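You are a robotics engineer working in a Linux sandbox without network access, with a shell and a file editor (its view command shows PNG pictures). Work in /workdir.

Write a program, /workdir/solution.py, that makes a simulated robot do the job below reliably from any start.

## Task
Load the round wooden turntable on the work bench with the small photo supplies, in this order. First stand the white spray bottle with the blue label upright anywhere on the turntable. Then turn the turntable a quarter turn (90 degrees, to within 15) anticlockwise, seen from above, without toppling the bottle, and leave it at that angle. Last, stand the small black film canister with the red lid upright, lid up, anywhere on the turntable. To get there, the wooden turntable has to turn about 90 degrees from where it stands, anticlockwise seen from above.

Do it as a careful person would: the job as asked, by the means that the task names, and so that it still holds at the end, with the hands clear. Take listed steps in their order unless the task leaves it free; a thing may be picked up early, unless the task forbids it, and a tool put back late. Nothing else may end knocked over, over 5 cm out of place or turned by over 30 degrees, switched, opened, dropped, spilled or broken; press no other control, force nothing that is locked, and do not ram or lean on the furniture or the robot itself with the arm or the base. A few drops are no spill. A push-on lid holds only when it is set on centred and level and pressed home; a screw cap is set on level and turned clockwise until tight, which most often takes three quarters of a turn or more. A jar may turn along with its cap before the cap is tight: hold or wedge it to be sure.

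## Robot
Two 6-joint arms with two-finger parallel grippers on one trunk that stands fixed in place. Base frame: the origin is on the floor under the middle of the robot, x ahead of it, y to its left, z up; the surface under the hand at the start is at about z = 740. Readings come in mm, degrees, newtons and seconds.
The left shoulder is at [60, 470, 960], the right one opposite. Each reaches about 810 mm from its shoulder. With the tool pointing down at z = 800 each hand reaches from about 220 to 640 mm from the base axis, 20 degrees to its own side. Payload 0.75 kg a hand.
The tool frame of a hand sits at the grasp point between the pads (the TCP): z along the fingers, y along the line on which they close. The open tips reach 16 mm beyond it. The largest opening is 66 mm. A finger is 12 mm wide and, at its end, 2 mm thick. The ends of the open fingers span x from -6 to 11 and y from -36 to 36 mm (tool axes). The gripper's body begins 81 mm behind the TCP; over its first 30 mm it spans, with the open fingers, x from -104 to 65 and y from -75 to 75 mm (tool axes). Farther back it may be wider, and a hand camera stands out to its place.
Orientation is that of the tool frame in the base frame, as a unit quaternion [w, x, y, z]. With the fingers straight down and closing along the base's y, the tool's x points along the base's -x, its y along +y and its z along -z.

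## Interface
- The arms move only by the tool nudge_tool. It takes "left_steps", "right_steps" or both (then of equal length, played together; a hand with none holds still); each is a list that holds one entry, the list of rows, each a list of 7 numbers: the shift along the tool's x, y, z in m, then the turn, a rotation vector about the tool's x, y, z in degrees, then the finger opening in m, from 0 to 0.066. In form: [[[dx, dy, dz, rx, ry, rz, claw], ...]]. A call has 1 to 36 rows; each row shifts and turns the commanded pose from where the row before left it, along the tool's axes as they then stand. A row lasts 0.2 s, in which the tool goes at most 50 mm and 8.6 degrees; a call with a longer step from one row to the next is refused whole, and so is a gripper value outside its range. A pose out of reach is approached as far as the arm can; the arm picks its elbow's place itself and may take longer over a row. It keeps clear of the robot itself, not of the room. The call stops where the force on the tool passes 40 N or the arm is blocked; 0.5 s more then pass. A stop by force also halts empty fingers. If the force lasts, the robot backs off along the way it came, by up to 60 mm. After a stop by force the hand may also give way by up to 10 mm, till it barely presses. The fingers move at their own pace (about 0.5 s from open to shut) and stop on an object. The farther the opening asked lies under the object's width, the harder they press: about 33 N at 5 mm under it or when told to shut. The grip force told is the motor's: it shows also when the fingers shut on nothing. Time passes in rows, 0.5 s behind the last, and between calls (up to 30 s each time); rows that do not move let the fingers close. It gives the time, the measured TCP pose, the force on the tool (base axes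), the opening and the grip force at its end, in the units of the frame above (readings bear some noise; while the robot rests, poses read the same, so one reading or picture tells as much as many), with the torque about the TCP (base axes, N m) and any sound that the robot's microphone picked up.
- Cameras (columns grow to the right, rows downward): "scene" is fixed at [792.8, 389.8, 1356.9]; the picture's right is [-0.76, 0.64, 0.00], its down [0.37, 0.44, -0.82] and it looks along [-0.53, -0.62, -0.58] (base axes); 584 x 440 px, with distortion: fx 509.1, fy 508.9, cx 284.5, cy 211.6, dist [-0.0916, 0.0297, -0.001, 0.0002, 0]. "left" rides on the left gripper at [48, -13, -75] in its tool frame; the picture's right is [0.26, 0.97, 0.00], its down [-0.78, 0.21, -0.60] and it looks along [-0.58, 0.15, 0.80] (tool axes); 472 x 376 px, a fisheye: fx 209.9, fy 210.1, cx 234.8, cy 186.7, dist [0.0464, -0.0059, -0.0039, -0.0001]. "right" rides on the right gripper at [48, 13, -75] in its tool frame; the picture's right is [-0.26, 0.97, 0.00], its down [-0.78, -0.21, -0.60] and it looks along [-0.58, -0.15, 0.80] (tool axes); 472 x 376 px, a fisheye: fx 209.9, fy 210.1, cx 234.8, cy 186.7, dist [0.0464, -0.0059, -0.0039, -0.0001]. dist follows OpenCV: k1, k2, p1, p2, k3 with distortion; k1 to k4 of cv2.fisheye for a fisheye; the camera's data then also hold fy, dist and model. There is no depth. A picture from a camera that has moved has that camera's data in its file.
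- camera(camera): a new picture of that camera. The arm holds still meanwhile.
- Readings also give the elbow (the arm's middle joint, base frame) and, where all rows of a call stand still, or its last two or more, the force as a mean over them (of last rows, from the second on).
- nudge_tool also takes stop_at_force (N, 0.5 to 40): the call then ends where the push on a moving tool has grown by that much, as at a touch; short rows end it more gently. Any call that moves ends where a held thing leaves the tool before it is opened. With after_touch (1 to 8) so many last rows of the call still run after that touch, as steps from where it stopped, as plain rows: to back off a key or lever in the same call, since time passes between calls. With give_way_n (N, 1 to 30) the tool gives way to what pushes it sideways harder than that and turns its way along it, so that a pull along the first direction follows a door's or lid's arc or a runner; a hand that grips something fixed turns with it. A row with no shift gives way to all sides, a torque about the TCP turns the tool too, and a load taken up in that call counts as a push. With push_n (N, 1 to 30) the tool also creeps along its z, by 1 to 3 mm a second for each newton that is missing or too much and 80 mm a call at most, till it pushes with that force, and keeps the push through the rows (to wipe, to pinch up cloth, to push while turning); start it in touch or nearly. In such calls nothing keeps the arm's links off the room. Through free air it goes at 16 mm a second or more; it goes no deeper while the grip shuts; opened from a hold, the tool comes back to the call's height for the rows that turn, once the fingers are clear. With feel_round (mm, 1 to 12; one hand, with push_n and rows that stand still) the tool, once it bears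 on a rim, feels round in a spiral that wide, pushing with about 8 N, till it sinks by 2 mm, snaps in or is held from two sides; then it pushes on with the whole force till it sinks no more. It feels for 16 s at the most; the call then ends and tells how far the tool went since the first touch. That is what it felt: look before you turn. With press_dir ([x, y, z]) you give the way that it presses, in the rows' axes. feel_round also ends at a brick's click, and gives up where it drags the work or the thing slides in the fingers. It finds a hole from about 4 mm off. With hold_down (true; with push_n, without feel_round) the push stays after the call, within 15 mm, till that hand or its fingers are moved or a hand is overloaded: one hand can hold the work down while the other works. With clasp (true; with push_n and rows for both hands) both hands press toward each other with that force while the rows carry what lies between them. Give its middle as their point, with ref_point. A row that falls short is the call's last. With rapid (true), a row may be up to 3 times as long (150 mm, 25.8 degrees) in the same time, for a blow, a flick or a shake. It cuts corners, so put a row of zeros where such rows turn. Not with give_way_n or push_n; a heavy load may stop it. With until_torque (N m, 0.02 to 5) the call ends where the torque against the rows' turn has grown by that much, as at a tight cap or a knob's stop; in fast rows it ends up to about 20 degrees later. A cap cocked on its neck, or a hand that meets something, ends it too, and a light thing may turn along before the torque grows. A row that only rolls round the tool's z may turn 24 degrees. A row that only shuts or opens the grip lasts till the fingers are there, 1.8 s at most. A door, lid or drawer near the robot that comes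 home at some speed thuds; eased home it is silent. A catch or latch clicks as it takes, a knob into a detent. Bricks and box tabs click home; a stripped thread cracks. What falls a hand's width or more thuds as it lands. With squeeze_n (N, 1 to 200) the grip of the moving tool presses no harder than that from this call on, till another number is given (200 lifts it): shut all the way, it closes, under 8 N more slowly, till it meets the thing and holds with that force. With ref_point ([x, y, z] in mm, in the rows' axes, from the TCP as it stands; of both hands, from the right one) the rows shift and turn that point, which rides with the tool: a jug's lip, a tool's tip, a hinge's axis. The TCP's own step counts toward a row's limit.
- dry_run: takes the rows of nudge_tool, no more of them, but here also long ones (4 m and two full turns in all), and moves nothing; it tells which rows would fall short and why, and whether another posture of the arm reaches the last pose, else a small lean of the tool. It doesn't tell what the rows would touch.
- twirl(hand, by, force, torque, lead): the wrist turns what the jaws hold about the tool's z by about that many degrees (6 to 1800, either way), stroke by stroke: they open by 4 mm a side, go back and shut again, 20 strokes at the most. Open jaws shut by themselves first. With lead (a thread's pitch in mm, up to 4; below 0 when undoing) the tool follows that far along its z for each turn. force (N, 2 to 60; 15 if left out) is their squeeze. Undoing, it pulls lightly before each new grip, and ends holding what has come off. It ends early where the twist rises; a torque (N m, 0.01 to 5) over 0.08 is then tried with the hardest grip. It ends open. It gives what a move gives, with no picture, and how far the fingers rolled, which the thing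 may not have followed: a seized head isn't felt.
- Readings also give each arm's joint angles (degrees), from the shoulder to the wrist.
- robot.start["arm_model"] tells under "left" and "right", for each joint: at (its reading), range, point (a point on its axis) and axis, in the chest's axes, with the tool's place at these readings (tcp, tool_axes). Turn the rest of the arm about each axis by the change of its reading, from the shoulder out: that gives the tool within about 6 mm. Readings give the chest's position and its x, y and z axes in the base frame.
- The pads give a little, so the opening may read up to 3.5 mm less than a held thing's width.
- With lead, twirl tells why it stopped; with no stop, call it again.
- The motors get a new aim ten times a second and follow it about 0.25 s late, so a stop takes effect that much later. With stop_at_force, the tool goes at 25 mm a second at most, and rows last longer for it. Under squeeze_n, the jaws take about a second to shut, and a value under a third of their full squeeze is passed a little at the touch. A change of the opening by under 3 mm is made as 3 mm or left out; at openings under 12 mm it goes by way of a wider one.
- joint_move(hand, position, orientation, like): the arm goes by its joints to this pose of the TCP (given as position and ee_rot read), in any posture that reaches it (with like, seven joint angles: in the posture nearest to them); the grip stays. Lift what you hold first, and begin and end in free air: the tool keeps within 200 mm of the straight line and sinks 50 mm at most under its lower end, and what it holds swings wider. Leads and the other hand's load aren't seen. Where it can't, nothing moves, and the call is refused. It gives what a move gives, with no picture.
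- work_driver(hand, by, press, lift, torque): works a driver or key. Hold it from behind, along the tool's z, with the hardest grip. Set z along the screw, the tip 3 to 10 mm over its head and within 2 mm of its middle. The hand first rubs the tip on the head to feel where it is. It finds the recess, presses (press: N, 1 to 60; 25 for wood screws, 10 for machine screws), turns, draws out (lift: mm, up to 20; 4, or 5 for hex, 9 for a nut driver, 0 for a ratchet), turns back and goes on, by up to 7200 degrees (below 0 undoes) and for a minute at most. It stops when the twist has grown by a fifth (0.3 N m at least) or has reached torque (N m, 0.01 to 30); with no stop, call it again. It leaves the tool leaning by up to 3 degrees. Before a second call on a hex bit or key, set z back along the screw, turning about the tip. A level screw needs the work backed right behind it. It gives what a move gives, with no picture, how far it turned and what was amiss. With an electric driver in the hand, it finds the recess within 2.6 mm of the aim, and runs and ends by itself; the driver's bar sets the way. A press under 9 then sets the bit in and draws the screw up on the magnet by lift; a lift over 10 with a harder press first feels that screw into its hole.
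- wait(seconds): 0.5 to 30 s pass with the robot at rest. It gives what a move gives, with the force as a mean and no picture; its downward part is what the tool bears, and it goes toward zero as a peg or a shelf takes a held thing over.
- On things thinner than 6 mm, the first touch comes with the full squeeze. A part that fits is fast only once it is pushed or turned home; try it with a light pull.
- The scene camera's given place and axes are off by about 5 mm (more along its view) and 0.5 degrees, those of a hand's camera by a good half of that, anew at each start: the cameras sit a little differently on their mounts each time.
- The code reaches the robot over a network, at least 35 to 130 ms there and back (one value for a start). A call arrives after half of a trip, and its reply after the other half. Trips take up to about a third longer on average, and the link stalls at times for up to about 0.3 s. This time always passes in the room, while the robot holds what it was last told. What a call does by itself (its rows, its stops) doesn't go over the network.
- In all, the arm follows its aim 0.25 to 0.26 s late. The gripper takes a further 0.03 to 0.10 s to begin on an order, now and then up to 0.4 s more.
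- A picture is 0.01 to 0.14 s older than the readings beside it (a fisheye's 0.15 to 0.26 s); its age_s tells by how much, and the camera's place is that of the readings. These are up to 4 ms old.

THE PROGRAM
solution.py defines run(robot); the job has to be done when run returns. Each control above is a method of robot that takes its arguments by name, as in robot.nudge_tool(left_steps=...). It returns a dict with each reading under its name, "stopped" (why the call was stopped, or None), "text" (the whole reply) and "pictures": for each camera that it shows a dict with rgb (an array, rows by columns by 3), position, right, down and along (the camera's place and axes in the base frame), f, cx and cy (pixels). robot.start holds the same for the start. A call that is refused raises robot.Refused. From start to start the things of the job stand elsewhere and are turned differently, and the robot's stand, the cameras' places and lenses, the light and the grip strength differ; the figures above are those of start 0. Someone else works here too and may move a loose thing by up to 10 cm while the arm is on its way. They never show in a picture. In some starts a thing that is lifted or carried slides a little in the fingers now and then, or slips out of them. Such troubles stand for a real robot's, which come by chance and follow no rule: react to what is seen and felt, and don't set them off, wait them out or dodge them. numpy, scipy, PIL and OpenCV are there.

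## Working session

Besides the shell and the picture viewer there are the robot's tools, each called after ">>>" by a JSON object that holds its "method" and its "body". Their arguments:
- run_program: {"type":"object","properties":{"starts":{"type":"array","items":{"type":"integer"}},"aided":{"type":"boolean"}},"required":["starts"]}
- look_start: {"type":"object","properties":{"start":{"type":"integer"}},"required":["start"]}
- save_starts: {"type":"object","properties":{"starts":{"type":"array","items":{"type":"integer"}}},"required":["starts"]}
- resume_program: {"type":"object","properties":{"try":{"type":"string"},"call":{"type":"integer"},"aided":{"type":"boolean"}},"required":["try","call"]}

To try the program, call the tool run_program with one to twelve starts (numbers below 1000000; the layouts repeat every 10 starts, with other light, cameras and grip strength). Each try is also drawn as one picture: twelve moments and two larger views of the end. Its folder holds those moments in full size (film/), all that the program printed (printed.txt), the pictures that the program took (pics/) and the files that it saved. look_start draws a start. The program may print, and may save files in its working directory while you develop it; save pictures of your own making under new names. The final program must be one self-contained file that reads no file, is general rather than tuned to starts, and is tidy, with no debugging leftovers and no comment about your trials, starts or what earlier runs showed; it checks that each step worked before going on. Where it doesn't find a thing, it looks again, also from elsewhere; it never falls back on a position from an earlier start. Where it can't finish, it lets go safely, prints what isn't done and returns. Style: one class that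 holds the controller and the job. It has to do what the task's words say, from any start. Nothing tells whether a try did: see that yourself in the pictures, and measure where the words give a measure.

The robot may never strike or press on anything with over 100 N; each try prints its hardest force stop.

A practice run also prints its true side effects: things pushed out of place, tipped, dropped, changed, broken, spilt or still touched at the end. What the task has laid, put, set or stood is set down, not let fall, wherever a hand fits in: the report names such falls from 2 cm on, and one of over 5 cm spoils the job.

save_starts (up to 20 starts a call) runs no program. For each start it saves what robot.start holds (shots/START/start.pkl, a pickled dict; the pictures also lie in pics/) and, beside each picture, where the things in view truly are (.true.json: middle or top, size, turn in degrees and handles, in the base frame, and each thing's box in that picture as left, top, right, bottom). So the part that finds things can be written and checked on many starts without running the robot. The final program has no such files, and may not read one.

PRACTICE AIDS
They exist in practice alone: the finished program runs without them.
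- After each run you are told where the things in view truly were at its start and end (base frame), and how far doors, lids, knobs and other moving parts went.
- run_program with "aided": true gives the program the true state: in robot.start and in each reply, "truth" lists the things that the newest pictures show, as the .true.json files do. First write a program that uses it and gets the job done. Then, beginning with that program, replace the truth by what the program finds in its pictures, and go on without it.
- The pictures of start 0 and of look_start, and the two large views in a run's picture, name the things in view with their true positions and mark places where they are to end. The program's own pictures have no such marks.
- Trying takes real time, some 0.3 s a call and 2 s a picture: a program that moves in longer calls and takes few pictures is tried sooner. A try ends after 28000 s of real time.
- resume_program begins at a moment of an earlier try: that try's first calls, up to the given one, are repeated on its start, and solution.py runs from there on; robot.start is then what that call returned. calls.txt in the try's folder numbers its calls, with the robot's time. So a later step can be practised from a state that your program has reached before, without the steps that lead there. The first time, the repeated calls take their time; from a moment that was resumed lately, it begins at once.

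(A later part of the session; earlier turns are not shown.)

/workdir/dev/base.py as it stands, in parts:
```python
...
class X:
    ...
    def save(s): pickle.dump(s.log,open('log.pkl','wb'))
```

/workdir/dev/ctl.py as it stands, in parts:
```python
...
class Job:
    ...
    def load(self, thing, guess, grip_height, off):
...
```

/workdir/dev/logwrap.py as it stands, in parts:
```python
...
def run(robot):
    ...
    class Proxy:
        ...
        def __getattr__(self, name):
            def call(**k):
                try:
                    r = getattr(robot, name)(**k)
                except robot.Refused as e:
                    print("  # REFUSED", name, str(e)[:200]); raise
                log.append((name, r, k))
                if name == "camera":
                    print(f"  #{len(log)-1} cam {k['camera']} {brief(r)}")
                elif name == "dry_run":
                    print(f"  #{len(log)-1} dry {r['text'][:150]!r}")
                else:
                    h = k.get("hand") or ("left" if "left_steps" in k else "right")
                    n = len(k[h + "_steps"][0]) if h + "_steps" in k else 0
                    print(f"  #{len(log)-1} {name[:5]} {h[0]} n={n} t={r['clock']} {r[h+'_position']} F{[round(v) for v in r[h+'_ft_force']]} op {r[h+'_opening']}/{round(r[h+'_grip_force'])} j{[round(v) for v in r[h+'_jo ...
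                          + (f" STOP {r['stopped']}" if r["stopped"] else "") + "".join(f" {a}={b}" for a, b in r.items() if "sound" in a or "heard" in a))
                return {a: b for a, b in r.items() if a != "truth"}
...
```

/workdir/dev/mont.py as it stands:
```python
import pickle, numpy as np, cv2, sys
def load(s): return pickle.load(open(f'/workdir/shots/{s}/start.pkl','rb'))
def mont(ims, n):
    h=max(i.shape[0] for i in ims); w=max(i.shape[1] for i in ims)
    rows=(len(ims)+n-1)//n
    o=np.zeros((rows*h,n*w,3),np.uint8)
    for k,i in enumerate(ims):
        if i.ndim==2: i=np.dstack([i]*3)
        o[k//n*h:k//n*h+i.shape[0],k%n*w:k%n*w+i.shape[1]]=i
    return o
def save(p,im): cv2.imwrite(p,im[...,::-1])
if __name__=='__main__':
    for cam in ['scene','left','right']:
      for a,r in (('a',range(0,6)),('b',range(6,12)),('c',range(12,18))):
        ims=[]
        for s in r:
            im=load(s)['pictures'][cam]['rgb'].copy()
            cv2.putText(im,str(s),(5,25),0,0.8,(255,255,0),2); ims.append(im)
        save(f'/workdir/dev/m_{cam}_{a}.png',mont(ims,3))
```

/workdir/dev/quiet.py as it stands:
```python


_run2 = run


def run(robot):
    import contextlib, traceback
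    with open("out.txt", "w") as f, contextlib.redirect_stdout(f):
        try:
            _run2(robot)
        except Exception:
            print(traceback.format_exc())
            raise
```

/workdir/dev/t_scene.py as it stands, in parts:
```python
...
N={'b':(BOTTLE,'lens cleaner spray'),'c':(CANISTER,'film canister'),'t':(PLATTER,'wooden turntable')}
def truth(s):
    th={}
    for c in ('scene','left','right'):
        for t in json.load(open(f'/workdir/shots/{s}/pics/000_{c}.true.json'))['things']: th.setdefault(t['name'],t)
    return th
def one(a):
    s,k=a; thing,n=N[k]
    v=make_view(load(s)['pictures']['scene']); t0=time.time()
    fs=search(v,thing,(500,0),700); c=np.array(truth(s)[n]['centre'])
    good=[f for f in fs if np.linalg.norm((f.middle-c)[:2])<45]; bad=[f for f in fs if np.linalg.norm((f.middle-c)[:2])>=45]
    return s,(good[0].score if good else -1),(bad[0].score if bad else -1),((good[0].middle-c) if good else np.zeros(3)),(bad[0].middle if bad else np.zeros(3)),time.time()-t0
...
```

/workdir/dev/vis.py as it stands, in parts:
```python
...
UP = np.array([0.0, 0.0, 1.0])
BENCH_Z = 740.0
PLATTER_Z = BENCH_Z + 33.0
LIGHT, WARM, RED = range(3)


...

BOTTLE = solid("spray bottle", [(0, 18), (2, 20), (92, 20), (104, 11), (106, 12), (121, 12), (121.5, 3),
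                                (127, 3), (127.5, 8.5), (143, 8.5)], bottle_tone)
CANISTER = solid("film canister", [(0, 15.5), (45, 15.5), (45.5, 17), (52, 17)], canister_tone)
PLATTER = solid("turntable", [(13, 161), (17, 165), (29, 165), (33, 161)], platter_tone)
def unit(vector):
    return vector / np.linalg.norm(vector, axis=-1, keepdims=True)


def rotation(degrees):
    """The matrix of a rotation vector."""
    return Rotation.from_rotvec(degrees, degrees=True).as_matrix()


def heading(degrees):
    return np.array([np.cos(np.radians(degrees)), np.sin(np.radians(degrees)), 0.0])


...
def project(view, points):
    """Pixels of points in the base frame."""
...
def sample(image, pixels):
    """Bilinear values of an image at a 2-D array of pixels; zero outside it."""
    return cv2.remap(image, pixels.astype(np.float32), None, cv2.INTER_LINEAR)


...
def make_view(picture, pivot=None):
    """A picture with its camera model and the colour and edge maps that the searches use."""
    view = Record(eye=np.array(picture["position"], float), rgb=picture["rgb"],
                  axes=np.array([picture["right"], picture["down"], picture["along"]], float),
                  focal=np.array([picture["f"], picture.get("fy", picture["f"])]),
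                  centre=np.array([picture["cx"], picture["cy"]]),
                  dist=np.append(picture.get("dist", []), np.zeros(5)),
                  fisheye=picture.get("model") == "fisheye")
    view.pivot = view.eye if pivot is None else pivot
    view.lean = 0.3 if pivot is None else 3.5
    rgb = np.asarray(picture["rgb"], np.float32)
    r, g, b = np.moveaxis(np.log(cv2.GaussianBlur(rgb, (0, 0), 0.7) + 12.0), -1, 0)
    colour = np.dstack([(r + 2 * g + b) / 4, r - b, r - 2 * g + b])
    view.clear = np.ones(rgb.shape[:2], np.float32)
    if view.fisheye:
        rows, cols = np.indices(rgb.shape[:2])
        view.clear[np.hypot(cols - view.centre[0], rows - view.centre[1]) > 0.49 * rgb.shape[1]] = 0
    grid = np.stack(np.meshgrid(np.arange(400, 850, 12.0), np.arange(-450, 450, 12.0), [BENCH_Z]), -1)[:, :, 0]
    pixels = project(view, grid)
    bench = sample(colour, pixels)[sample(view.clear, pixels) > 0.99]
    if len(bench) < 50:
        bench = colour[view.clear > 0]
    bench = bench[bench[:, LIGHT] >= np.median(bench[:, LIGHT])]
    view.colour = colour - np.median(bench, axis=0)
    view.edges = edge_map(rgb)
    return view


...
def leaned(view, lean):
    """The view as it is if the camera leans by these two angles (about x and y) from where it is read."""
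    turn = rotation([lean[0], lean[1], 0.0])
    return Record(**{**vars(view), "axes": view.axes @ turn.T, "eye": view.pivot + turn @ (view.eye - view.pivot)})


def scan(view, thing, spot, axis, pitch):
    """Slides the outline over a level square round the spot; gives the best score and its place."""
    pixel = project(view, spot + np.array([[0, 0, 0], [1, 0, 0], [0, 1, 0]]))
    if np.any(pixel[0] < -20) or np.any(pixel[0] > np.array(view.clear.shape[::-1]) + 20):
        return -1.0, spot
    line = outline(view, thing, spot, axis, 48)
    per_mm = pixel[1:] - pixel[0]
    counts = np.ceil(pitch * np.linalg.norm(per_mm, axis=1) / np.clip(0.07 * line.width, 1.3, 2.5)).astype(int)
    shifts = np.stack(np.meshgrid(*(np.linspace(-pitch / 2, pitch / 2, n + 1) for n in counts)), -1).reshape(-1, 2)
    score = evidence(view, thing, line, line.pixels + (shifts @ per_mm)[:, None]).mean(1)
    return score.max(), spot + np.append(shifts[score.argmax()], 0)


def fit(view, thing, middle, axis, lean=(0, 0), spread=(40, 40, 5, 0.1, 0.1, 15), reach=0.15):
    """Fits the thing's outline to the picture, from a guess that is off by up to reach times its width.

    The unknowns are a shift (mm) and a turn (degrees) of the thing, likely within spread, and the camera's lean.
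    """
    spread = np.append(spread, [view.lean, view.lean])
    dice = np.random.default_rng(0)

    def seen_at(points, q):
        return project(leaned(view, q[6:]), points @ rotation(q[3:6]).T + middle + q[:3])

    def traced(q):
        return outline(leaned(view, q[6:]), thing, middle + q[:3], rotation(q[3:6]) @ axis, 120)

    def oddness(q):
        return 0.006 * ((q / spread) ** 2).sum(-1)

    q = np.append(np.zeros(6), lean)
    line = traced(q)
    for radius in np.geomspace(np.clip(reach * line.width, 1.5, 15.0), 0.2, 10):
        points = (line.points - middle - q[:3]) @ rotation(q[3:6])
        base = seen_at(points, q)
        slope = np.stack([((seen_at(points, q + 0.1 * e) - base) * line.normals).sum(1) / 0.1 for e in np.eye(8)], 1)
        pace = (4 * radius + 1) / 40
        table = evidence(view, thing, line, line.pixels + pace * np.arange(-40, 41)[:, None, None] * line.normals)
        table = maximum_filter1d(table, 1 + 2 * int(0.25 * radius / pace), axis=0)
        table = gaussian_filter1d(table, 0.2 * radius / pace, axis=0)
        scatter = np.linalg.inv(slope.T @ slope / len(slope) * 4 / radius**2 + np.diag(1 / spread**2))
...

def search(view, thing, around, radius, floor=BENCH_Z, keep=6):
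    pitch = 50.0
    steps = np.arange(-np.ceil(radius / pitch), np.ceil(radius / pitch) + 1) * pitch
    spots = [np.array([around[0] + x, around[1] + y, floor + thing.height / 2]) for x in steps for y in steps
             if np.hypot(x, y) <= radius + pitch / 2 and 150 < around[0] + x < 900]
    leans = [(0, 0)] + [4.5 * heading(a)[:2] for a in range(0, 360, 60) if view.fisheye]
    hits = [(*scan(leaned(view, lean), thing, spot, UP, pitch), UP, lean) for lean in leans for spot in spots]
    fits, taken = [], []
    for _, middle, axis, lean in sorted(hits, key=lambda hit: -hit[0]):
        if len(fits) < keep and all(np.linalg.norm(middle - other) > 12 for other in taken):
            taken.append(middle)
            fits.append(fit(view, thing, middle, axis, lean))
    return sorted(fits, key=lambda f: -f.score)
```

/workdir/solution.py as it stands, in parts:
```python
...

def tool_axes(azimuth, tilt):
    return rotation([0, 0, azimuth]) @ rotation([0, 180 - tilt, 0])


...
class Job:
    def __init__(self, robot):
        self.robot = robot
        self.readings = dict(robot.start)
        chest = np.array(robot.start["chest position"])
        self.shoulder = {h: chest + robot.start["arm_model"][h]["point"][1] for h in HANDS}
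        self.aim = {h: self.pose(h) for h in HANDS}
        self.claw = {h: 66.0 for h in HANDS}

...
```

```bash
cd /workdir; python3 - <<'E'
s=open('dev/vis.py').read()
s=s.replace('''[(0, 18), (2, 20), (92, 20), (104, 11), (106, 12), (121, 12), (121.5, 3),
                                (127, 3), (127.5, 8.5), (143, 8.5)], bottle_tone)''','''[(0, 20), (93.5, 20), (103.5, 11), (104, 13.5), (121, 13.5), (121.5, 3),
                                (127, 3), (127.5, 8.5), (143, 8.5)], bottle_tone, grip_heights=(74, 82))''')
s=s.replace("[(0, 15.5), (45, 15.5), (45.5, 17), (52, 17)], canister_tone)","[(0, 15), (45.5, 15.5), (46, 17), (52, 17)], canister_tone,\n                 grip_heights=(34, 40, 46, 52))")
s=s[:s.index("def search(")]+'''def search(view, thing, poses, leans, keep=6):
    """Looks for the thing round each (middle, axis); gives the best fits, the likeliest first."""
    views = [(lean, leaned(view, lean)) for lean in leans]
    hits = [(*scan(seen, thing, middle, axis), axis, lean) for lean, seen in views for middle, axis in poses]
    picks = []
    for _, middle, axis, lean in sorted(hits, key=lambda hit: -hit[0]):
        if len(picks) < keep and all(np.linalg.norm(middle - m) > 12 or axis @ a < 0.5 for m, a, _ in picks):
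            picks.append((middle, axis, lean))
    return sorted((fit(view, thing, *pick) for pick in picks), key=lambda found: -found.score)


def spots_round(point, radius):
    """A grid of places in front of the robot, no farther than radius from the point."""
    steps = np.arange(-np.ceil(radius / SCAN_PITCH), np.ceil(radius / SCAN_PITCH) + 1) * SCAN_PITCH
    return [np.array([point[0] + x, point[1] + y, 0.0]) for x in steps for y in steps
            if np.hypot(x, y) <= radius + SCAN_PITCH / 2 and 170 < point[0] + x < 900]


def grain(view, centre):
    """The platter's wood grain as seen from straight above, 1.5 mm a pixel; zero where it is hidden."""
    x, y = np.meshgrid(*[1.5 * np.arange(-110, 111)] * 2)
    pixels = project(view, np.dstack([x + centre[0], y + centre[1], np.full(x.shape, PLATTER_Z)]))
    colour = sample(view.colour, pixels)
    disc = (np.hypot(x, y) < PLATTER.radius - 12) & (sample(view.clear, pixels) > 0.99)
    wood = disc & (colour[..., WARM] + colour[..., RED] > -0.12) & (colour[..., RED] < 0.45)
    wood = cv2.erode(wood.astype(np.float32), np.ones((5, 5)))

    def mean(image, sigma):
        return cv2.GaussianBlur(image * wood, (0, 0), sigma) / (cv2.GaussianBlur(wood, (0, 0), sigma) + 1e-6)

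    detail = mean(colour[..., LIGHT], 1.2) - mean(colour[..., LIGHT], 7.0)
    return wood * np.clip(detail / np.sqrt(mean(detail**2, 12.0) + 1e-4), -1.5, 1.5)


def grain_turn(before, after):
    """How alike two grain pictures are (0 to 1), and the anticlockwise angle that makes them so."""
    def likeness(angle):
        turned = cv2.warpAffine(before, cv2.getRotationMatrix2D((110, 110), -float(angle), 1), before.shape)
        return cv2.matchTemplate(after, turned[8:-8, 8:-8], cv2.TM_CCORR).max()

    rough = max(np.arange(-135, 225, 3), key=likeness)
    angle = max(rough + np.arange(-2, 2.1, 0.5), key=likeness)
    return likeness(angle) / np.sqrt(((before**2).sum() + 500) * ((after**2).sum() + 500)), angle
'''
s=s.replace("def scan(view, thing, spot, axis, pitch):","def scan(view, thing, spot, axis):").replace("np.ceil(pitch *","np.ceil(SCAN_PITCH *").replace("np.linspace(-pitch / 2, pitch / 2, n + 1)","SCAN_PITCH * np.linspace(-0.5, 0.5, n + 1)")
s=s.replace("LIGHT, WARM, RED = range(3)","LIGHT, WARM, RED = range(3)\nSCAN_PITCH = 50.0")
open('dev/vis.py','w').write(s)
t=open('dev/t_scene.py').read()
t=t.replace("def truth(s):","""def srch(v,thing,around,radius,floor=BENCH_Z,keep=6):
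    return search(v,thing,[(p+UP*(floor+thing.height/2),UP) for p in spots_round(around,radius)],[(0, 0)] + [4.5 * heading(a)[:2] for a in range(0, 360, 60) if v.fisheye],keep)
def truth(s):""").replace("fs=search(","fs=srch(")
open('dev/t_scene.py','w').write(t)
E
cat > dev/t5.py <<'E'
from t_scene import *
import glob
# grain: across starts (different cameras and light) against the true yaw, then within runs
def g(s):
    v=make_view(load(s)['pictures']['scene']); c=truth(s)['wooden turntable']['centre']
    return grain(v,srch(v,PLATTER,c,50)[0].middle),truth(s)['turntable platter']['yaw']
def g2(s):
    v=make_view(load(s)['pictures']['scene']); c=truth(s)['wooden turntable']['centre']; f=srch(v,PLATTER,c,50)[0]
    v.lean=0.001; f=fit(v,PLATTER,np.append(f.middle[:2],756.5),UP,spread=(40,40,.01,.01,.01,.01))
    return grain(v,f.middle),truth(s)['turntable platter']['yaw']
G=[g2(s) for s in range(100)]
R=np.array([(*grain_turn(G[64][0],a),y-G[64][1]) for a,y in G])
print('like',np.percentile(R[:,0],[0,5,50]).round(2),'err',np.abs(R[:,1]-R[:,2]).max(),np.argsort(R[:,0])[:8])
save('/workdir/dev/z.png',mont([np.uint8(128+80*G[i][0]) for i in list(np.argsort(R[:,0])[:11])+[64]],6))
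for d in sorted(glob.glob('/workdir/runs/007*/log.pkl')):
    log=pickle.load(open(d,'rb')); last={}
    v=make_view(log[0][1]['pictures']['scene']); c=srch(v,PLATTER,(500,0),500)[0].middle; ref=grain(v,c); o=[]
    for tag,r,k in log:
        last.update(r)
        if tag=='camera':
            t=[t for t in r['truth'] if t['name']=='wooden turntable'][0]; h=k['camera']
            if h=='scene': l,a=grain_turn(ref,grain(make_view(r['pictures'][h]),c)); o.append(f'S{l:.2f}/{a-t["now"]:.1f}')
            elif last[h+'_position'][2]>900:
                v=make_view(r['pictures'][h],np.array(last[h+'_position'])); f=srch(v,PLATTER,c,0)[0]
                l,a=grain_turn(ref,grain(leaned(v,f.lean),f.middle)); o.append(f'\n  H{l:.2f}/{a-t["now"]:.1f} sc{f.score:.2f} {(f.middle-t["centre"]+[0,0,6.5]).round()} {f.lean.round(1)} at {np.round(np.array(last[h+"_position"])-t["centre"])}')
    print(' '.join(o))
E
export OMP_NUM_THREADS=1 OPENBLAS_NUM_THREADS=1; time python3 dev/t5.py
```

```text
like [0.75 0.81 0.88] err 1.5 [ 8 88 26 57 15 41 47 98]

  H0.00/-137.0 sc0.00 [-16. -11.   0.] [0. 0.] at [-126.  736.  264.] 
  H0.28/5.5 sc0.68 [ 3. -9.  2.] [-2.7  0.4] at [-126. -203.  266.] 
  H0.18/0.0 sc0.30 [ 2. 10. -0.] [ 0.2 -0.1] at [105.  86. 157.] S0.73/0.0 
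  H0.22/2.5 sc0.52 [-4. -5.  6.] [-1.3  0.1] at [-76. -31. 190.] S0.80/0.0 S0.83/0.0 
  H0.47/-2.5 sc0.65 [-9.  5.  4.] [-1.2  0. ] at [-117.   45.  203.] S0.71/-0.2 S0.23/8.6 
  H0.42/-0.2 sc0.56 [  1. -14.   5.] [-4.  -0.1] at [ -37. -105.  191.] S0.23/8.3 
  H0.16/-4.7 sc0.26 [  6. -11.   3.] [0.4 1.4] at [-225. -242.  148.] S0.23/8.3 
  H0.53/-1.0 sc0.63 [-5. -1.  5.] [-2.   0.1] at [-82. -33. 156.] S0.22/8.5 S0.22/8.5

  H0.58/-3.5 sc0.59 [-24.  -1.  -1.] [-4.6  1.1] at [-199.  488.  264.] 
  H0.09/171.5 sc0.49 [42. 56. -0.] [ 1.8 -3.8] at [-197. -451.  265.] 
  H0.15/-7.5 sc0.40 [-23. -20.  -2.] [-2.5  1.9] at [-274.  365.  169.] S0.95/0.0 
  H0.60/-3.5 sc0.66 [ 3. -6. -2.] [-2.1  3. ] at [-42.  68. 188.] S0.74/0.0 S0.74/0.0 
  H0.57/-2.5 sc0.65 [-4. -4. -4.] [-3.1  3.5] at [  2. 149. 205.] S0.54/0.0 S0.50/0.0 
  H0.56/-3.1 sc0.67 [ -7. -17.  -1.] [-3.3  4.6] at [-119.   21.  180.] S0.61/0.4 S0.53/-0.1 
  H0.67/-1.6 sc0.78 [ -6. -15.   4.] [-1.2 -1.6] at [-134. -121.  162.] S0.57/0.4 S0.57/-0.1

  H0.52/5.0 sc0.60 [ 11. -24.   1.] [2.  3.2] at [-174.  421.  263.] 
  H0.39/-2.0 sc0.53 [19.  2. -1.] [-1.9  2. ] at [-174. -520.  262.] 
  H0.25/2.0 sc0.34 [13.  3.  2.] [3.3 2.5] at [ 22. 370. 164.] S0.87/0.0 
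  H0.65/1.5 sc0.64 [-5.  5.  7.] [ 4.3 -0. ] at [-52.  59. 188.] S0.83/0.0 S0.83/0.0 
  H0.72/0.5 sc0.65 [1. 5. 4.] [ 5.1 -0.4] at [-10. 140. 196.] S0.59/0.0 S0.30/1.8 
  H0.62/0.7 sc0.63 [-7. -2.  8.] [ 3.2 -1.2] at [-127.    8.  171.] S0.38/0.7 S0.39/0.7 
  H0.61/-2.7 sc0.62 [-4. -9.  6.] [-1.9 -0.9] at [-113. -121.  150.] S0.38/0.8 S0.37/1.3
real	1m15.519s
user	1m14.050s
sys	0m1.071s
```

View /workdir/dev/z.png

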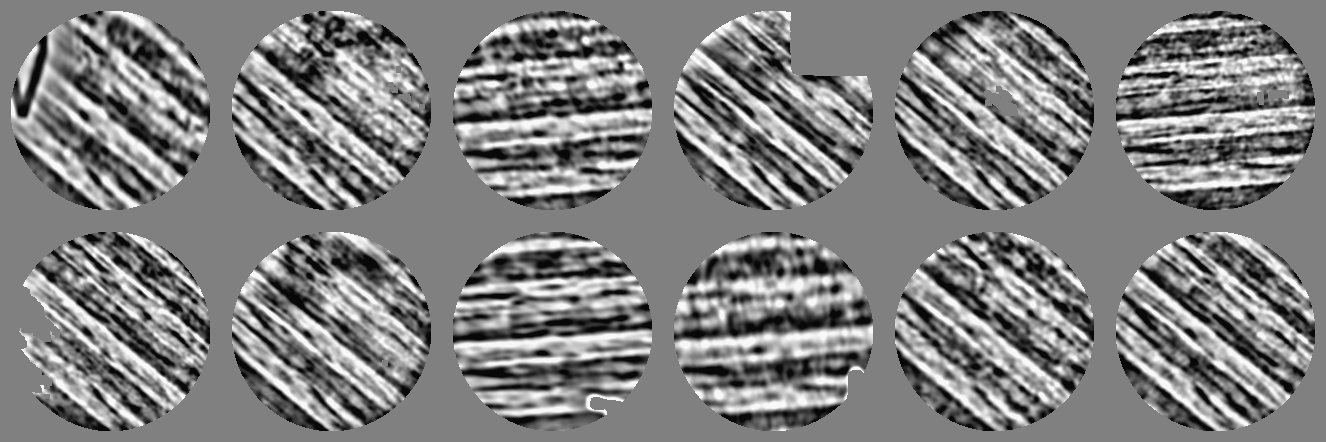

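```bash
cd /workdir; python3 - <<'E'
s=open('dev/vis.py').read()
s=s.replace("np.dstack([x + centre[0], y + centre[1], np.full(x.shape, PLATTER_Z)]))","centre + np.dstack([x, y, np.full(x.shape, PLATTER.height / 2)]))")
s=s.replace("    view.lean = 0.3 if pivot is None else 3.5\n","    view.lean_doubt, view.height_doubt = (0.1, 1.0) if pivot is None else (3.5, 5.0)\n")
s=s.replace("lean=(0, 0), spread=(40, 40, 5, 0.1, 0.1, 15), reach=0.15):","lean=(0, 0), held=False):")
s=s.replace('''from a guess that is off by up to reach times its width.

    The unknowns are a shift (mm) and a turn (degrees) of the thing, likely within spread, and the camera's lean.
    """
    spread = np.append(spread, [view.lean, view.lean])
''','''from a guess.

    The unknowns are a shift (mm) and a turn (degrees) of the thing, and the camera's lean. A thing that is not
    held keeps its height and its tilt.
    """
    spread = np.array([12, 12, 12, 8, 8, 8, 0.1, 0.1] if held else
                      [40, 40, view.height_doubt, 0.1, 0.1, 15, view.lean_doubt, view.lean_doubt])
''').replace("np.clip(reach * line.width, 1.5, 15.0)","np.clip(0.15 * line.width, 1.5, 15.0)")
open('dev/vis.py','w').write(s)
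E
cat > dev/ctl.py <<'E'


# ---------------------------------------------------------------- the gripper

def block(front, back):
    """Points that fill the space between two rectangles, each given as (z, x from, x to, y from, y to)."""
    def steps(a, b):
        return np.linspace(a, b, int(np.max(np.abs(np.subtract(a, b))) / 13) + 2)

    return np.array([(x, y, z) for z, x0, x1, y0, y1 in steps(front, back) for x in steps(x0, x1) for y in steps(y0, y1)])


def finger_points(opening):
    """The two fingers, in the tool's axes."""
    sections = [(16, -4, 9, 0, 3), (10, -6, 11, 0, 5), (4, -8, 13, 1, 8), (-4, -11, 15, 1, 11),
                (-45, -26, 28, 4, 26), (-76, -18, 18, 6, 26)]
    finger = np.vstack([block(a, b) for a, b in zip(sections, sections[1:])]) + [0, opening / 2, 0]
    return finger, finger * [1, -1, 1]


GRIPPER_BODY = np.vstack([
    block((-78, -19, 19, -75, 75), (-100, -19, 19, -75, 75)),      # rail
    block((-72, 19, 60, -25, 25), (-95, 19, 65, -25, 25)),         # hand camera
    block((-88, -40, -19, -26, 26), (-137, -40, 20, -26, 26)),     # motor
    block((-95, -104, -40, -26, 26), (-137, -118, -40, -26, 26)),  # bracket
    block((-137, -32, 32, -32, 32), (-230, -32, 32, -32, 32))])    # wrist


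def tool_axes(azimuth, tilt, sway=0.0, roll=0.0):
    """A tool that points down, tilted towards the azimuth, swayed sideways and rolled about its own z."""
    return rotation([0, 0, azimuth]) @ rotation([0, 180 - tilt, 0]) @ rotation([sway, 0, 0]) @ rotation([0, 0, roll])


def grasp_axes(axis, across, tilt):
    """A tool that closes across a thing's axis and points at its foot, tilted towards the direction across."""
    cos, sin = heading(tilt)[:2]
    x, z = -across * cos - axis * sin, across * sin - axis * cos
    return np.column_stack([x, np.cross(z, x), z])


def post(found, thing):
    """An upright cylinder (middle, radius, top) that encloses a thing."""
    if found.axis[2] > 0.5:
        return found.middle, thing.radius, found.middle[2] + thing.height / 2
    return found.middle, thing.height / 2, found.middle[2] + thing.radius


def crowding(gap):
    """What it costs to pass something by this gap."""
    return max(0.0, 25.0 - gap) ** 2 / 50.0


def bearing(vector):
    return np.degrees(np.arctan2(vector[1], vector[0]))


def apart(a, b):
    """Distance as seen from above."""
    return np.linalg.norm((a - b)[..., :2], axis=-1)


HANDS = ("left", "right")
OPEN = 66.0
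UPPER_ARM, FOREARM, TOOL_LENGTH = 306.0, 300.0, 200.0
BEAM_FRONT, BEAM_TOP = 195.0, 850.0
TRAVEL_Z = 1000.0


class Job:
    """The controller and the job."""

    def __init__(self, robot):
        self.robot = robot
        self.readings = dict(robot.start)
        chest = np.array(robot.start["chest position"])
        self.shoulder = {hand: chest + robot.start["arm_model"][hand]["point"][1] for hand in HANDS}
        self.aim = {hand: self.pose(hand) for hand in HANDS}
        self.claw = {hand: OPEN for hand in HANDS}
        self.platter = None
        self.scene_platter = None
        self.first_grain = None
        self.known = {}

    # ------------------------------------------------------------ moving

    def pose(self, hand):
        w, x, y, z = self.readings[hand + "_ee_rot"]
        return np.array(self.readings[hand + "_position"], float), Rotation.from_quat([x, y, z, w]).as_matrix()

    def facing(self, hand, point, tilt):
        """Tool axes that tilt straight away from the shoulder."""
        return tool_axes(bearing(point - self.shoulder[hand]), tilt)

    def polar(self, hand, position, axes):
        """A pose as (distance, height, azimuth, tilt, sway, roll) about the shoulder."""
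        azimuth = bearing(position - self.shoulder[hand])
        tilt, sway, roll = Rotation.from_matrix(tool_axes(azimuth, 0).T @ axes).as_euler("YXZ", degrees=True)
        return np.array([apart(position, self.shoulder[hand]), position[2], azimuth, -tilt, sway, roll])

    def cartesian(self, hand, polar):
        position = self.shoulder[hand] + polar[0] * heading(polar[2])
        return np.append(position[:2], polar[1]), tool_axes(*polar[2:])

    def follow(self, hand, poses):
        """Commands the poses, one a row; False if the robot stopped on the way."""
        for first in range(0, len(poses), 36):
            rows = []
            for position, axes in poses[first:first + 36]:
                last, last_axes = self.aim[hand]
                turn = Rotation.from_matrix(last_axes.T @ axes).as_rotvec(degrees=True)
                rows.append(np.r_[(position - last) @ last_axes / 1000, turn, self.claw[hand] / 1000].tolist())
                self.aim[hand] = position, axes
            self.readings.update(self.robot.nudge_tool(**{hand + "_steps": [rows]}))
            if self.readings["stopped"]:
                self.aim[hand] = self.pose(hand)
                return False
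        return True

    def move(self, hand, position, axes=None, pace=30.0):
        """Eases to a pose at about pace mm a row. Without axes, the tool keeps its attitude to the arm."""
        start = self.polar(hand, *self.aim[hand])
        change = self.polar(hand, position, self.aim[hand][1] if axes is None else axes) - start
        if axes is None:
            change[3:] = 0
        length = np.linalg.norm([*change[:2], np.radians(change[2]) * (start[0] + max(change[0], 0))])
        count = int(max(length / pace, np.abs(change[2:]).sum() / 5.4)) + 1
        return self.follow(hand, [self.cartesian(hand, start + part * change) for part in ease(count)])

    def shift(self, hand, by, pace=10.0):
        return self.move(hand, self.aim[hand][0] + by, pace=pace)

    def travel(self, hand, position, axes):
        """Goes up, across above everything on the bench, and down to the pose."""
        if self.aim[hand][0][2] < TRAVEL_Z - 30:
            self.shift(hand, UP * (TRAVEL_Z - self.aim[hand][0][2]), pace=30)
        above = np.append(position[:2], max(position[2], TRAVEL_Z))
        return self.move(hand, above, axes) and (position[2] >= TRAVEL_Z or self.move(hand, position, axes, pace=20))

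    def park(self, hand, azimuth=0.0):
        position = self.shoulder[hand] + 280 * heading(azimuth) + 70 * UP
        if np.linalg.norm(self.aim[hand][0] - position) > 5:
            self.travel(hand, position, self.facing(hand, position, 20))

    def grip(self, hand, opening):
        self.claw[hand] = opening
        self.follow(hand, [self.aim[hand]])

    def holds(self, hand, thing):
        return abs(self.readings[hand + "_opening"] - 2 * thing.radius + 2) < 7

    def back_off(self, hand, distance=140.0):
        """Draws the fingers back the way they point, rising first by as much as the arm sags."""
        self.shift(hand, 12 * UP, pace=6)
        self.shift(hand, -distance * self.aim[hand][1][:, 2], pace=15)

    def touch_down(self, hand, height):
        """Lowers the hand in small steps till it no longer follows, which is expected near this height."""
        heights = []
        for _ in range(30):
            gap = self.pose(hand)[0][2] - height
            if gap < -25 or not self.shift(hand, -UP * max(3.0, gap - 9), pace=4):
                return False
            heights.append(self.pose(hand)[0][2])
            lag = heights[-1] - self.aim[hand][0][2]
            if lag > 22 or (len(heights) > 2 and heights[-3] - heights[-1] < 2.0 and lag > 8):
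                return True
        return False

    # ------------------------------------------------------------ planning

    def elbow(self, hand, position, axes):
        """Where the elbow is at this pose; None if the arm cannot take the pose with ease."""
        shoulder = self.shoulder[hand]
        wrist = position - TOOL_LENGTH * axes[:, 2]
        span = np.linalg.norm(wrist - shoulder)
        if span > UPPER_ARM + FOREARM - 10 or apart(wrist, shoulder) < 140:
            return None
        ahead = (wrist - shoulder) / span
        side = unit(np.cross(UP, ahead))
        along = (span**2 + UPPER_ARM**2 - FOREARM**2) / (2 * span)
        elbow = shoulder + along * ahead + np.sqrt(UPPER_ARM**2 - along**2) * np.cross(ahead, side)
        bend, sway = axes[:, 2] @ np.cross(side, unit(wrist - elbow)), abs(axes[:, 2] @ side)
        return elbow if sway < 0.01 or bend > max(0.12, 0.25 * sway) else None

    def clearance(self, hand, position, axes, opening, posts):
        """The least gap between the arm and the bench, the robot's own beam or the posts."""
        elbow = self.elbow(hand, position, axes)
        if elbow is None:
            return -np.inf
        forearm = np.linspace(elbow, position - TOOL_LENGTH * axes[:, 2], 15)
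        gaps = []
        for points, girth in ((gripper_points(opening) @ axes.T + position, 0), (forearm, 38)):
            gaps.append(points[:, 2].min() - girth - BENCH_Z + 12)
            gaps.append(np.maximum(points[:, 0] - BEAM_FRONT, points[:, 2] - BEAM_TOP).min() - girth)
            gaps += [np.maximum(apart(points, middle) - radius, points[:, 2] - top).min() - girth
                     for middle, radius, top in posts]
        return min(gaps)

    def others(self, thing=None):
        return [post(self.known[other.name], other) for other in (BOTTLE, CANISTER)
                if other is not thing and other.name in self.known]

    def plan_spot(self, hand, thing, tilt, height):
        """(cost, place of the TCP) for standing the thing on the platter: the bottle is best off in the middle."""
        posts = self.others(thing)
        best = np.inf, None
        toward = bearing(self.shoulder[hand] - self.platter)
        spots = [(r, 0) for r in range(0, 121, 20)] if thing is BOTTLE else \
            [(r, a) for r in (60, 90, 115) for a in range(-120, 121, 20)]
        for radius, angle in spots:
            position = np.append((self.platter + radius * heading(toward + angle))[:2], PLATTER_Z + height)
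            axes = self.facing(hand, position, tilt)
            gap = self.clearance(hand, position, axes, OPEN, [(self.platter, PLATTER.radius, PLATTER_Z - 12)]
                                 + [(middle, r + 15, top + 5) for middle, r, top in posts])
            cost = crowding(gap) + radius / (40 if thing is BOTTLE else 200) + abs(angle) / 100
            if gap > 5 and cost < best[0] and self.elbow(hand, position + 40 * UP, axes) is not None:
                best = cost, position
        return best

    def plan_grasp(self, thing, found, hands=HANDS):
        """The roomiest way to take the thing from where it is, such that it can then be stood on the platter."""
        posts = self.others(thing) + [(self.platter, PLATTER.radius, PLATTER_Z - 12 * self.on_platter(found))]
        standing = found.axis[2] > 0.5
        plans = []
        for hand, tilt, height in product(hands, range(0, 91, 5), thing.grip_heights):
            position = found.middle + (height - thing.height / 2) * found.axis
            position[2] = max(position[2], found.middle[2] + 5 * (thing is CANISTER))
            body = GRIPPER_BODY @ tool_axes(0, tilt).T
            headroom = np.maximum(np.hypot(body[:, 0], body[:, 1]) - 12, body[:, 2] + height - thing.height).min()
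            for swing, opening in product(range(-90, 91, 10) if standing else (-20, 0, 20), (OPEN, 2 * thing.radius + 16)):
                across = heading(bearing(position - self.shoulder[hand]) + swing) if standing else \
                    rotation(swing * found.axis) @ -UP
                axes = grasp_axes(found.axis, across, tilt)
                gap = self.clearance(hand, position, axes, opening, posts)
                if gap > 0 and headroom > 10:
                    cost = crowding(gap) + crowding(headroom + 8) + abs(tilt - 30) / 15 + abs(swing) / 20 \
                        + (height - thing.grip_heights[0]) ** 2 / 80 + (OPEN - opening) / 16 \
                        + max(0, apart(position, self.shoulder[hand]) - 500) / 200
                    plans.append(Record(cost=cost, hand=hand, axes=axes, offset=position - found.middle, gap=gap,
                                        tilt=tilt, height=height, opening=opening, swing=swing))
        best, spots = None, {}
        for plan in sorted(plans, key=lambda p: p.cost):
            if best and plan.cost > best.cost:
                break
            position = found.middle + plan.offset
            way = (position + 70 * UP, self.hover(position, plan.axes))
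            if any(self.elbow(plan.hand, point, plan.axes) is None for point in way) or \
                    abs(self.polar(plan.hand, position, plan.axes)[5]) > 165:
                continue
            key = plan.hand, plan.tilt, plan.height
            if key not in spots:
                spots[key] = self.plan_spot(plan.hand, thing, plan.tilt, plan.height)[0]
            plan.cost += spots[key]
            if plan.cost < (best.cost if best else np.inf):
                best = plan
        return best

    @staticmethod
    def hover(position, axes):
        """Where the hand waits and looks before it goes in."""
        point = position - 150 * axes[:, 2]
        return np.append(point[:2], max(point[2], position[2] + 125))

    # ------------------------------------------------------------ seeing

    def look(self, camera):
        picture = self.robot.camera(camera=camera)["pictures"][camera]
        if camera == "scene":
            return make_view(picture)
        position, axes = self.pose(camera)
        view = make_view(picture, position)
        for finger in finger_points(self.readings[camera + "_opening"]):
            pixels = project(view, finger @ axes.T + position)
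            cv2.fillConvexPoly(view.clear, cv2.convexHull(pixels.astype(np.int32)), 0)
        return view

    def on_platter(self, found):
        return apart(found.middle, self.platter) < PLATTER.radius

    def seek(self, view, thing, around, radius, lying=False):
        """Fits of the thing near a place, on the bench or on the platter, the likeliest first."""
        axes = [heading(a) for a in range(0, 360, 15)] if lying else [UP]
        rise = thing.radius if lying else thing.height / 2
        poses = []
        for spot in spots_round(around, radius):
            beyond = apart(spot, self.platter) - PLATTER.radius
            poses += [(spot + UP * (floor + rise), axis) for axis in axes
                      for floor, there in ((BENCH_Z, beyond > -30), (PLATTER_Z, beyond < 20)) if there]
        fits = search(view, thing, poses, LEANS if view.fisheye and not lying else LEANS[:1])
        return [f for f in fits if (apart(f.middle, self.platter) - PLATTER.radius)
                * np.sign(f.middle[2] - rise - (BENCH_Z + PLATTER_Z) / 2) < 5]

    def views(self):
        """Pictures of the bench: the scene camera's, then the hand cameras' from several places."""
        yield self.look("scene")
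        for azimuth, hand in product((30, 0, 55, -25), HANDS):
            self.park(hand, azimuth if hand == "right" else -azimuth)
            yield self.look(hand)
            yield self.look("scene")

    def find_platter(self):
        for view in self.views():
            poses = [(spot + UP * (BENCH_Z + PLATTER.height / 2), UP) for spot in spots_round((500, 0), 600)]
            found = search(view, PLATTER, poses, LEANS[:1], keep=3)[0]
            print('platter', found.score.round(2), found.middle.round())  #D
            if found.score > 0.5:
                self.platter = found.middle
                self.first_grain = grain(leaned(view, found.lean), found.middle)
                return True
        return False

    def platter_in(self, view):
        """Fits the platter near its known place; None if it does not show well."""
        poses = [(spot + UP * (BENCH_Z + PLATTER.height / 2), UP) for spot in spots_round(self.platter, 100)]
        found = search(view, PLATTER, poses, LEANS if view.fisheye else LEANS[:1], keep=3)[0]
        print('platter_in', found.score.round(2), found.middle.round(), found.lean.round(1))  #D
        return found if found.score > 0.45 else None

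    def look_at_platter(self, hand):
        """Brings the hand's camera over the platter's near side and takes the platter's place from there."""
        position = np.append((self.platter + 110 * heading(bearing(self.shoulder[hand] - self.platter)))[:2], TRAVEL_Z)
        self.claw[hand] = OPEN
        self.travel(hand, position, self.facing(hand, position, 25))
        view = self.look(hand)
        found = self.platter_in(view)
        if found:
            self.platter = found.middle
        return view

    def platter_angle(self, hand):
        """How far the platter has turned since the start; None if no camera can tell."""
        for take in (lambda: self.look("scene"), lambda: self.park(hand) or self.look("scene"),
                     lambda: self.look_at_platter(hand)):
            view = take()
            found = self.platter_in(view)
            if found:
                likeness, angle = grain_turn(self.first_grain, grain(leaned(view, found.lean), found.middle))
                print('angle', likeness.round(2), angle)  #D
                if likeness > 0.4:
                    return angle
        return None

    def sightings(self, thing):
        """Places where the thing may be, from one picture after another."""
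        tried = []
        for view in self.views():
            fits = self.seek(view, thing, (500, 0), 700)
            if thing.name in self.known:
                fits += self.seek(view, thing, self.known[thing.name].middle, 200, lying=True)
            for found in sorted(fits, key=lambda f: -f.score)[:2]:
                print('sighting', thing.name, found.score.round(2), found.middle.round(), found.axis.round(1))  #D
                if found.score > 0.52 and all(apart(found.middle, other) > 50 for other in tried):
                    tried.append(found.middle)
                    yield found

    def inspect(self, hand, thing, guess, radius):
        """The thing as the hand's camera sees it near the guess; None if it is not there."""
        view = self.look(hand)
        fits = self.seek(view, thing, guess.middle, radius)[:1]
        if guess.axis[2] < 0.5 or not fits or fits[0].score < 0.55:
            fits += self.seek(view, thing, guess.middle, radius, lying=True)[:1]
        for f in fits: print('inspect', thing.name, f.score.round(2), f.middle.round(1), f.axis.round(1), f.lean.round(1))  #D
        return max((found for found in fits if found.score > 0.48), key=lambda found: found.score, default=None)

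    # ------------------------------------------------------------ taking and setting down

    def close_in(self, thing, found):
        """Steers open fingers round the thing by the hand's camera; gives the plan, or None if it is not there."""
        plan = None
        for _ in range(4):
            previous, plan = plan, self.plan_grasp(thing, found)
            if plan is None:
                return None
            print('plan', plan.hand, plan.tilt, plan.swing, plan.height, plan.opening, round(plan.gap), round(plan.cost, 1))  #D
            hand = plan.hand
            self.park(HANDS[hand == "left"])
            self.claw[hand] = OPEN
            point = self.hover(found.middle + plan.offset, plan.axes)
            if np.linalg.norm(point - self.aim[hand][0]) > 60:
                self.travel(hand, point, plan.axes)
            else:
                self.move(hand, point, plan.axes)
            guess, found = found, self.inspect(hand, thing, found, 130)
            if found is None:
                return None
            self.known[thing.name] = found
            if apart(found.middle, guess.middle) > 25 or found.axis @ guess.axis < 0.99:
                continue
            for distance in (80, 40):
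                self.move(hand, found.middle + plan.offset - distance * plan.axes[:, 2], pace=15)
                guess, found = found, self.inspect(hand, thing, found, 130)
                if found is None or apart(found.middle, guess.middle) > 20:
                    self.back_off(hand, 140 - distance)
                    found = found or guess
                    break
            else:
                self.known[thing.name] = found
                return plan
        return None

    def take(self, thing, plan):
        """Goes the last stretch and grips; True if the thing is between the fingers."""
        hand, target = plan.hand, self.known[thing.name].middle + plan.offset
        self.claw[hand] = plan.opening
        self.shift(hand, target - self.pose(hand)[0], pace=7)
        error = target - self.pose(hand)[0]
        if 2.5 < np.linalg.norm(error) < 9:
            self.shift(hand, error, pace=5)
        self.look(hand)  #D
        self.grip(hand, 0)
        return self.holds(hand, thing)

    def in_hand(self, hand, thing, hold):
        """Looks at the held thing; hold and the result are its middle and axis in the tool's axes."""
        position, axes = self.pose(hand)
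        found = fit(self.look(hand), thing, position + axes @ hold[0], axes @ hold[1], held=True)
        print('in_hand', found.score.round(2), ((found.middle - position) @ axes).round(1), (found.axis @ axes).round(2))  #D
        return ((found.middle - position) @ axes, found.axis @ axes) if found.score > 0.4 else hold

    def carry(self, thing, plan):
        """Lifts the held thing, brings it over the platter and sets it down; False if it was lost on the way."""
        hand, found = plan.hand, self.known[thing.name]
        start, axes = self.pose(hand)
        hold = (found.middle - start) @ axes, found.axis @ axes
        hold = self.in_hand(hand, thing, hold)
        height = plan.height if found.axis[2] < 0.5 else start[2] - (PLATTER_Z if self.on_platter(found) else BENCH_Z)
        spot = self.plan_spot(hand, thing, plan.tilt, plan.height)[1]
        level = PLATTER_Z + height + 20
        self.shift(hand, UP * (level + 8 - self.aim[hand][0][2]))
        if self.holds(hand, thing) and self.pose(hand)[0][2] < level - 5:
            self.shift(hand, UP * (level - self.pose(hand)[0][2]))
        if not self.holds(hand, thing):
            return False
        hold = self.in_hand(hand, thing, hold)
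        self.move(hand, np.append(spot[:2], self.aim[hand][0][2]), self.facing(hand, spot, plan.tilt), pace=18)
        if not self.holds(hand, thing):
            return False
        hold = self.in_hand(hand, thing, hold)
        self.touch_down(hand, PLATTER_Z + height)
        if not self.holds(hand, thing):
            return False
        self.shift(hand, 6 * UP, pace=4)
        return True

    def load(self, thing):
        """Stands the thing upright on the platter, wherever it is."""
        for _ in range(6):
            plan = next(filter(None, (self.close_in(thing, found) for found in self.sightings(thing))), None)
            if plan is None:
                return False
            hand = plan.hand
            set_down = self.take(thing, plan) and self.carry(thing, plan)
            guess = Record(middle=self.pose(hand)[0], axis=UP)
            self.grip(hand, OPEN if set_down else plan.opening)
            if not set_down: self.look(hand); self.look("scene")  #D
            self.back_off(hand)
            found = self.inspect(hand, thing, guess, 100)
            self.known[thing.name] = found or guess
            if set_down and found and found.axis[2] > 0.5 and apart(found.middle, self.platter) < 140:
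                return True
            self.park(hand)
        return False

    # ------------------------------------------------------------ turning

    def fingertip_pose(self, hand, angle, radius, tilt, height=PLATTER_Z):
        """The pose that puts the shut fingers' tip over this place on the platter."""
        tip = np.append((self.platter + radius * heading(angle))[:2], height)
        axes = self.facing(hand, tip, tilt)
        return tip - axes @ [7, 0, 16], axes

    def plan_stroke(self, hand, by):
        """(first angle, radius, tilt) of a fingertip stroke that keeps clear of what rides on the platter.

        The tip is drawn towards the shoulder as it lifts, so a stroke that ends nearest the shoulder is the most exact.
        """
        near = bearing(self.shoulder[hand] - self.platter)
        plans = []
        for end, radius, tilt in product(range(-90, 91, 10), (125, 138), (10, 20, 30, 40)):
            gaps = []
            for part in np.linspace(0, 1, 5):
                turn = rotation([0, 0, part * by])
                posts = [(self.platter + turn @ (middle - self.platter) if apart(middle, self.platter) < PLATTER.radius
                          else middle, r + 20, top + 5) for middle, r, top in self.others()]
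                gaps.append(self.clearance(hand, *self.fingertip_pose(hand, near + end - (1 - part) * by, radius, tilt), 0, posts))
            if min(gaps) > -5:
                plans.append((crowding(min(gaps)) + abs(end - 0.15 * by) / 20 + abs(tilt - 20) / 20 + radius / 30,
                              near + end - by, radius, tilt))
        return min(plans)[1:] if plans else None

    def stroke(self, hand, by):
        """Rests the fingertips on the platter and leads it round by this angle."""
        plan = self.plan_stroke(hand, by)
        print('stroke', by, plan)  #D
        if plan is None:
            return False
        first, radius, tilt = plan
        self.claw[hand] = 0
        self.travel(hand, *self.fingertip_pose(hand, first, radius, tilt, PLATTER_Z + 25))
        touch = self.fingertip_pose(hand, first, radius, tilt)[0][2]
        if self.touch_down(hand, touch + 2):
            height = PLATTER_Z + self.aim[hand][0][2] - touch
            self.look("scene")  #D
            self.follow(hand, [self.fingertip_pose(hand, first + part * by, radius, tilt, height)
                               for part in ease(min(36, 8 + int(abs(by) / 3)))])
            self.look("scene")  #D
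        self.shift(hand, 45 * UP, pace=5)
        self.shift(hand, -120 * self.aim[hand][1][:, 2], pace=25)
        return True

    def turn_to(self, goal, within):
        """Turns the platter till it is seen to stand at this angle from its first."""
        hand = min(HANDS, key=lambda h: apart(self.platter, self.shoulder[h]))
        self.park(HANDS[hand == "left"])
        for _ in range(5):
            angle = self.platter_angle(hand)
            if angle is None:
                return False
            if abs(goal - angle) <= within:
                return True
            self.look_at_platter(hand)
            self.stroke(hand, goal - angle)
        return False

    def run(self):
        steps = [("find the turntable", self.find_platter),
                 ("stand the spray bottle on the turntable", lambda: self.load(BOTTLE)),
                 ("turn the turntable a quarter turn", lambda: self.turn_to(90, 5)),
                 ("stand the film canister on the turntable", lambda: self.load(CANISTER)),
                 ("leave the turntable at its angle", lambda: self.turn_to(90, 11))]
        while steps and steps[0][1]():
            steps.pop(0)
        for hand in HANDS:
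            self.park(hand)
        print("Not done: " + "; ".join(name for name, _ in steps) if steps else "Done.")


def run(robot):
    Job(robot).run()
E
python3 - <<'E'
s=open('/workdir/dev/ctl.py').read()
s=s.replace('''def tool_axes(azimuth''','''@lru_cache(maxsize=None)
def gripper_points(opening):
    return np.vstack([GRIPPER_BODY, *finger_points(opening)])


def ease(count):
    """Parts of the way, in count steps that start and end gently."""
    return (1 - np.cos(np.linspace(0, np.pi, count + 1)[1:])) / 2


def tool_axes(azimuth''')
open('/workdir/dev/ctl.py','w').write(s)
s=open('/workdir/dev/vis.py').read()
s="from functools import lru_cache\nfrom itertools import product\n"+s.replace("SCAN_PITCH = 50.0","SCAN_PITCH = 50.0\nLEANS = [(0, 0), (4.5, 0), (2.25, 3.9), (-2.25, 3.9), (-4.5, 0), (-2.25, -3.9), (2.25, -3.9)]")
open('/workdir/dev/vis.py','w').write(s)
E
cat > dev/build.sh <<'E'
cd /workdir; cat dev/vis.py dev/ctl.py > dev/full.py; cat dev/full.py dev/logwrap.py dev/quiet.py > solution.py; python3 -c "import solution"
E
sh dev/build.sh
cat > dev/t6.py <<'E'
from t_scene import truth,load
from full import *
import time
for s in range(10):
    j=Job(Record(start=load(s))); T=truth(s); j.platter=np.append(T['wooden turntable']['centre'][:2],756.5)
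    for th,n in ((BOTTLE,'lens cleaner spray'),(CANISTER,'film canister')):
        t0=time.time(); p=j.plan_grasp(th,Record(middle=np.append(T[n]['centre'][:2],740+th.height/2),axis=UP))
        print(s,th.name,p and (p.hand,p.tilt,p.swing,p.height,int(p.opening),round(p.gap),round(float(p.cost),1),(j.plan_spot(p.hand,th,p.tilt,p.height)[1]-j.platter).round()[:2]),round(time.time()-t0,1))
        j.known[BOTTLE.name]=Record(middle=j.platter+[0,0,88],axis=UP)
    h=min(HANDS, key=lambda h: apart(j.platter, j.shoulder[h])); p=j.plan_stroke(h,90); print('    stroke',round(p[0]-bearing(j.shoulder[h]-j.platter)),p[1:])
E
python3 dev/t6.py
```

```text
0 spray bottle ('right', 35, 0, 74, 66, 42, 1.3, array([0., 0.])) 0.2
0 film canister ('right', 0, 0, 52, 66, 14, 9.9, array([-112.,   28.])) 0.7
    stroke -70 (138, 20)
1 spray bottle ('right', 35, 0, 74, 66, 27, 1.3, array([0., 0.])) 0.2
1 film canister ('right', 25, 0, 34, 66, 28, 0.9, array([-96., -63.])) 0.7
    stroke -80 (138, 20)
2 spray bottle ('left', 35, 0, 74, 66, 56, 0.5, array([0., 0.])) 0.3
2 film canister ('right', 30, 0, 34, 66, 28, 1.1, array([-73., -88.])) 0.6
    stroke -80 (138, 20)
3 spray bottle ('left', 30, 0, 82, 66, 48, 1.3, array([-14.,  14.])) 0.3
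3 film canister ('right', 50, -40, 52, 66, 6, 15.7, array([-66., -61.])) 0.4
    stroke -80 (138, 20)
4 spray bottle ('left', 35, 0, 74, 66, 68, 0.7, array([0., 0.])) 0.4
4 film canister ('right', 30, 0, 34, 66, 28, 1.0, array([-77., -86.])) 0.8
    stroke -80 (138, 20)
5 spray bottle ('left', 35, 0, 74, 66, 30, 0.3, array([0., 0.])) 0.4
5 film canister ('right', 30, 0, 34, 66, 28, 0.8, array([-73., -89.])) 0.7
    stroke -80 (138, 20)
6 spray bottle ('right', 35, 0, 74, 66, 49, 1.3, array([0., 0.])) 0.2
6 film canister ('right', 25, 0, 34, 66, 28, 0.9, array([-103.,  -51.])) 0.7
    stroke -70 (138, 20)
7 spray bottle ('left', 35, 0, 74, 66, 68, 0.3, array([0., 0.])) 0.3
7 film canister ('right', 30, 50, 34, 66, 22, 3.8, array([-73., -89.])) 0.8
    stroke -80 (138, 20)
8 spray bottle ('left', 35, 0, 74, 66, 68, 0.6, array([0., 0.])) 0.3
8 film canister ('right', 30, 0, 34, 66, 28, 1.2, array([-77., -86.])) 0.5
    stroke -80 (138, 20)
9 spray bottle ('left', 35, 0, 74, 66, 61, 0.3, array([0., 0.])) 0.4
9 film canister ('right', 45, 30, 34, 50, 12, 8.2, array([-66., -61.])) 0.4
    stroke -80 (138, 20)
```

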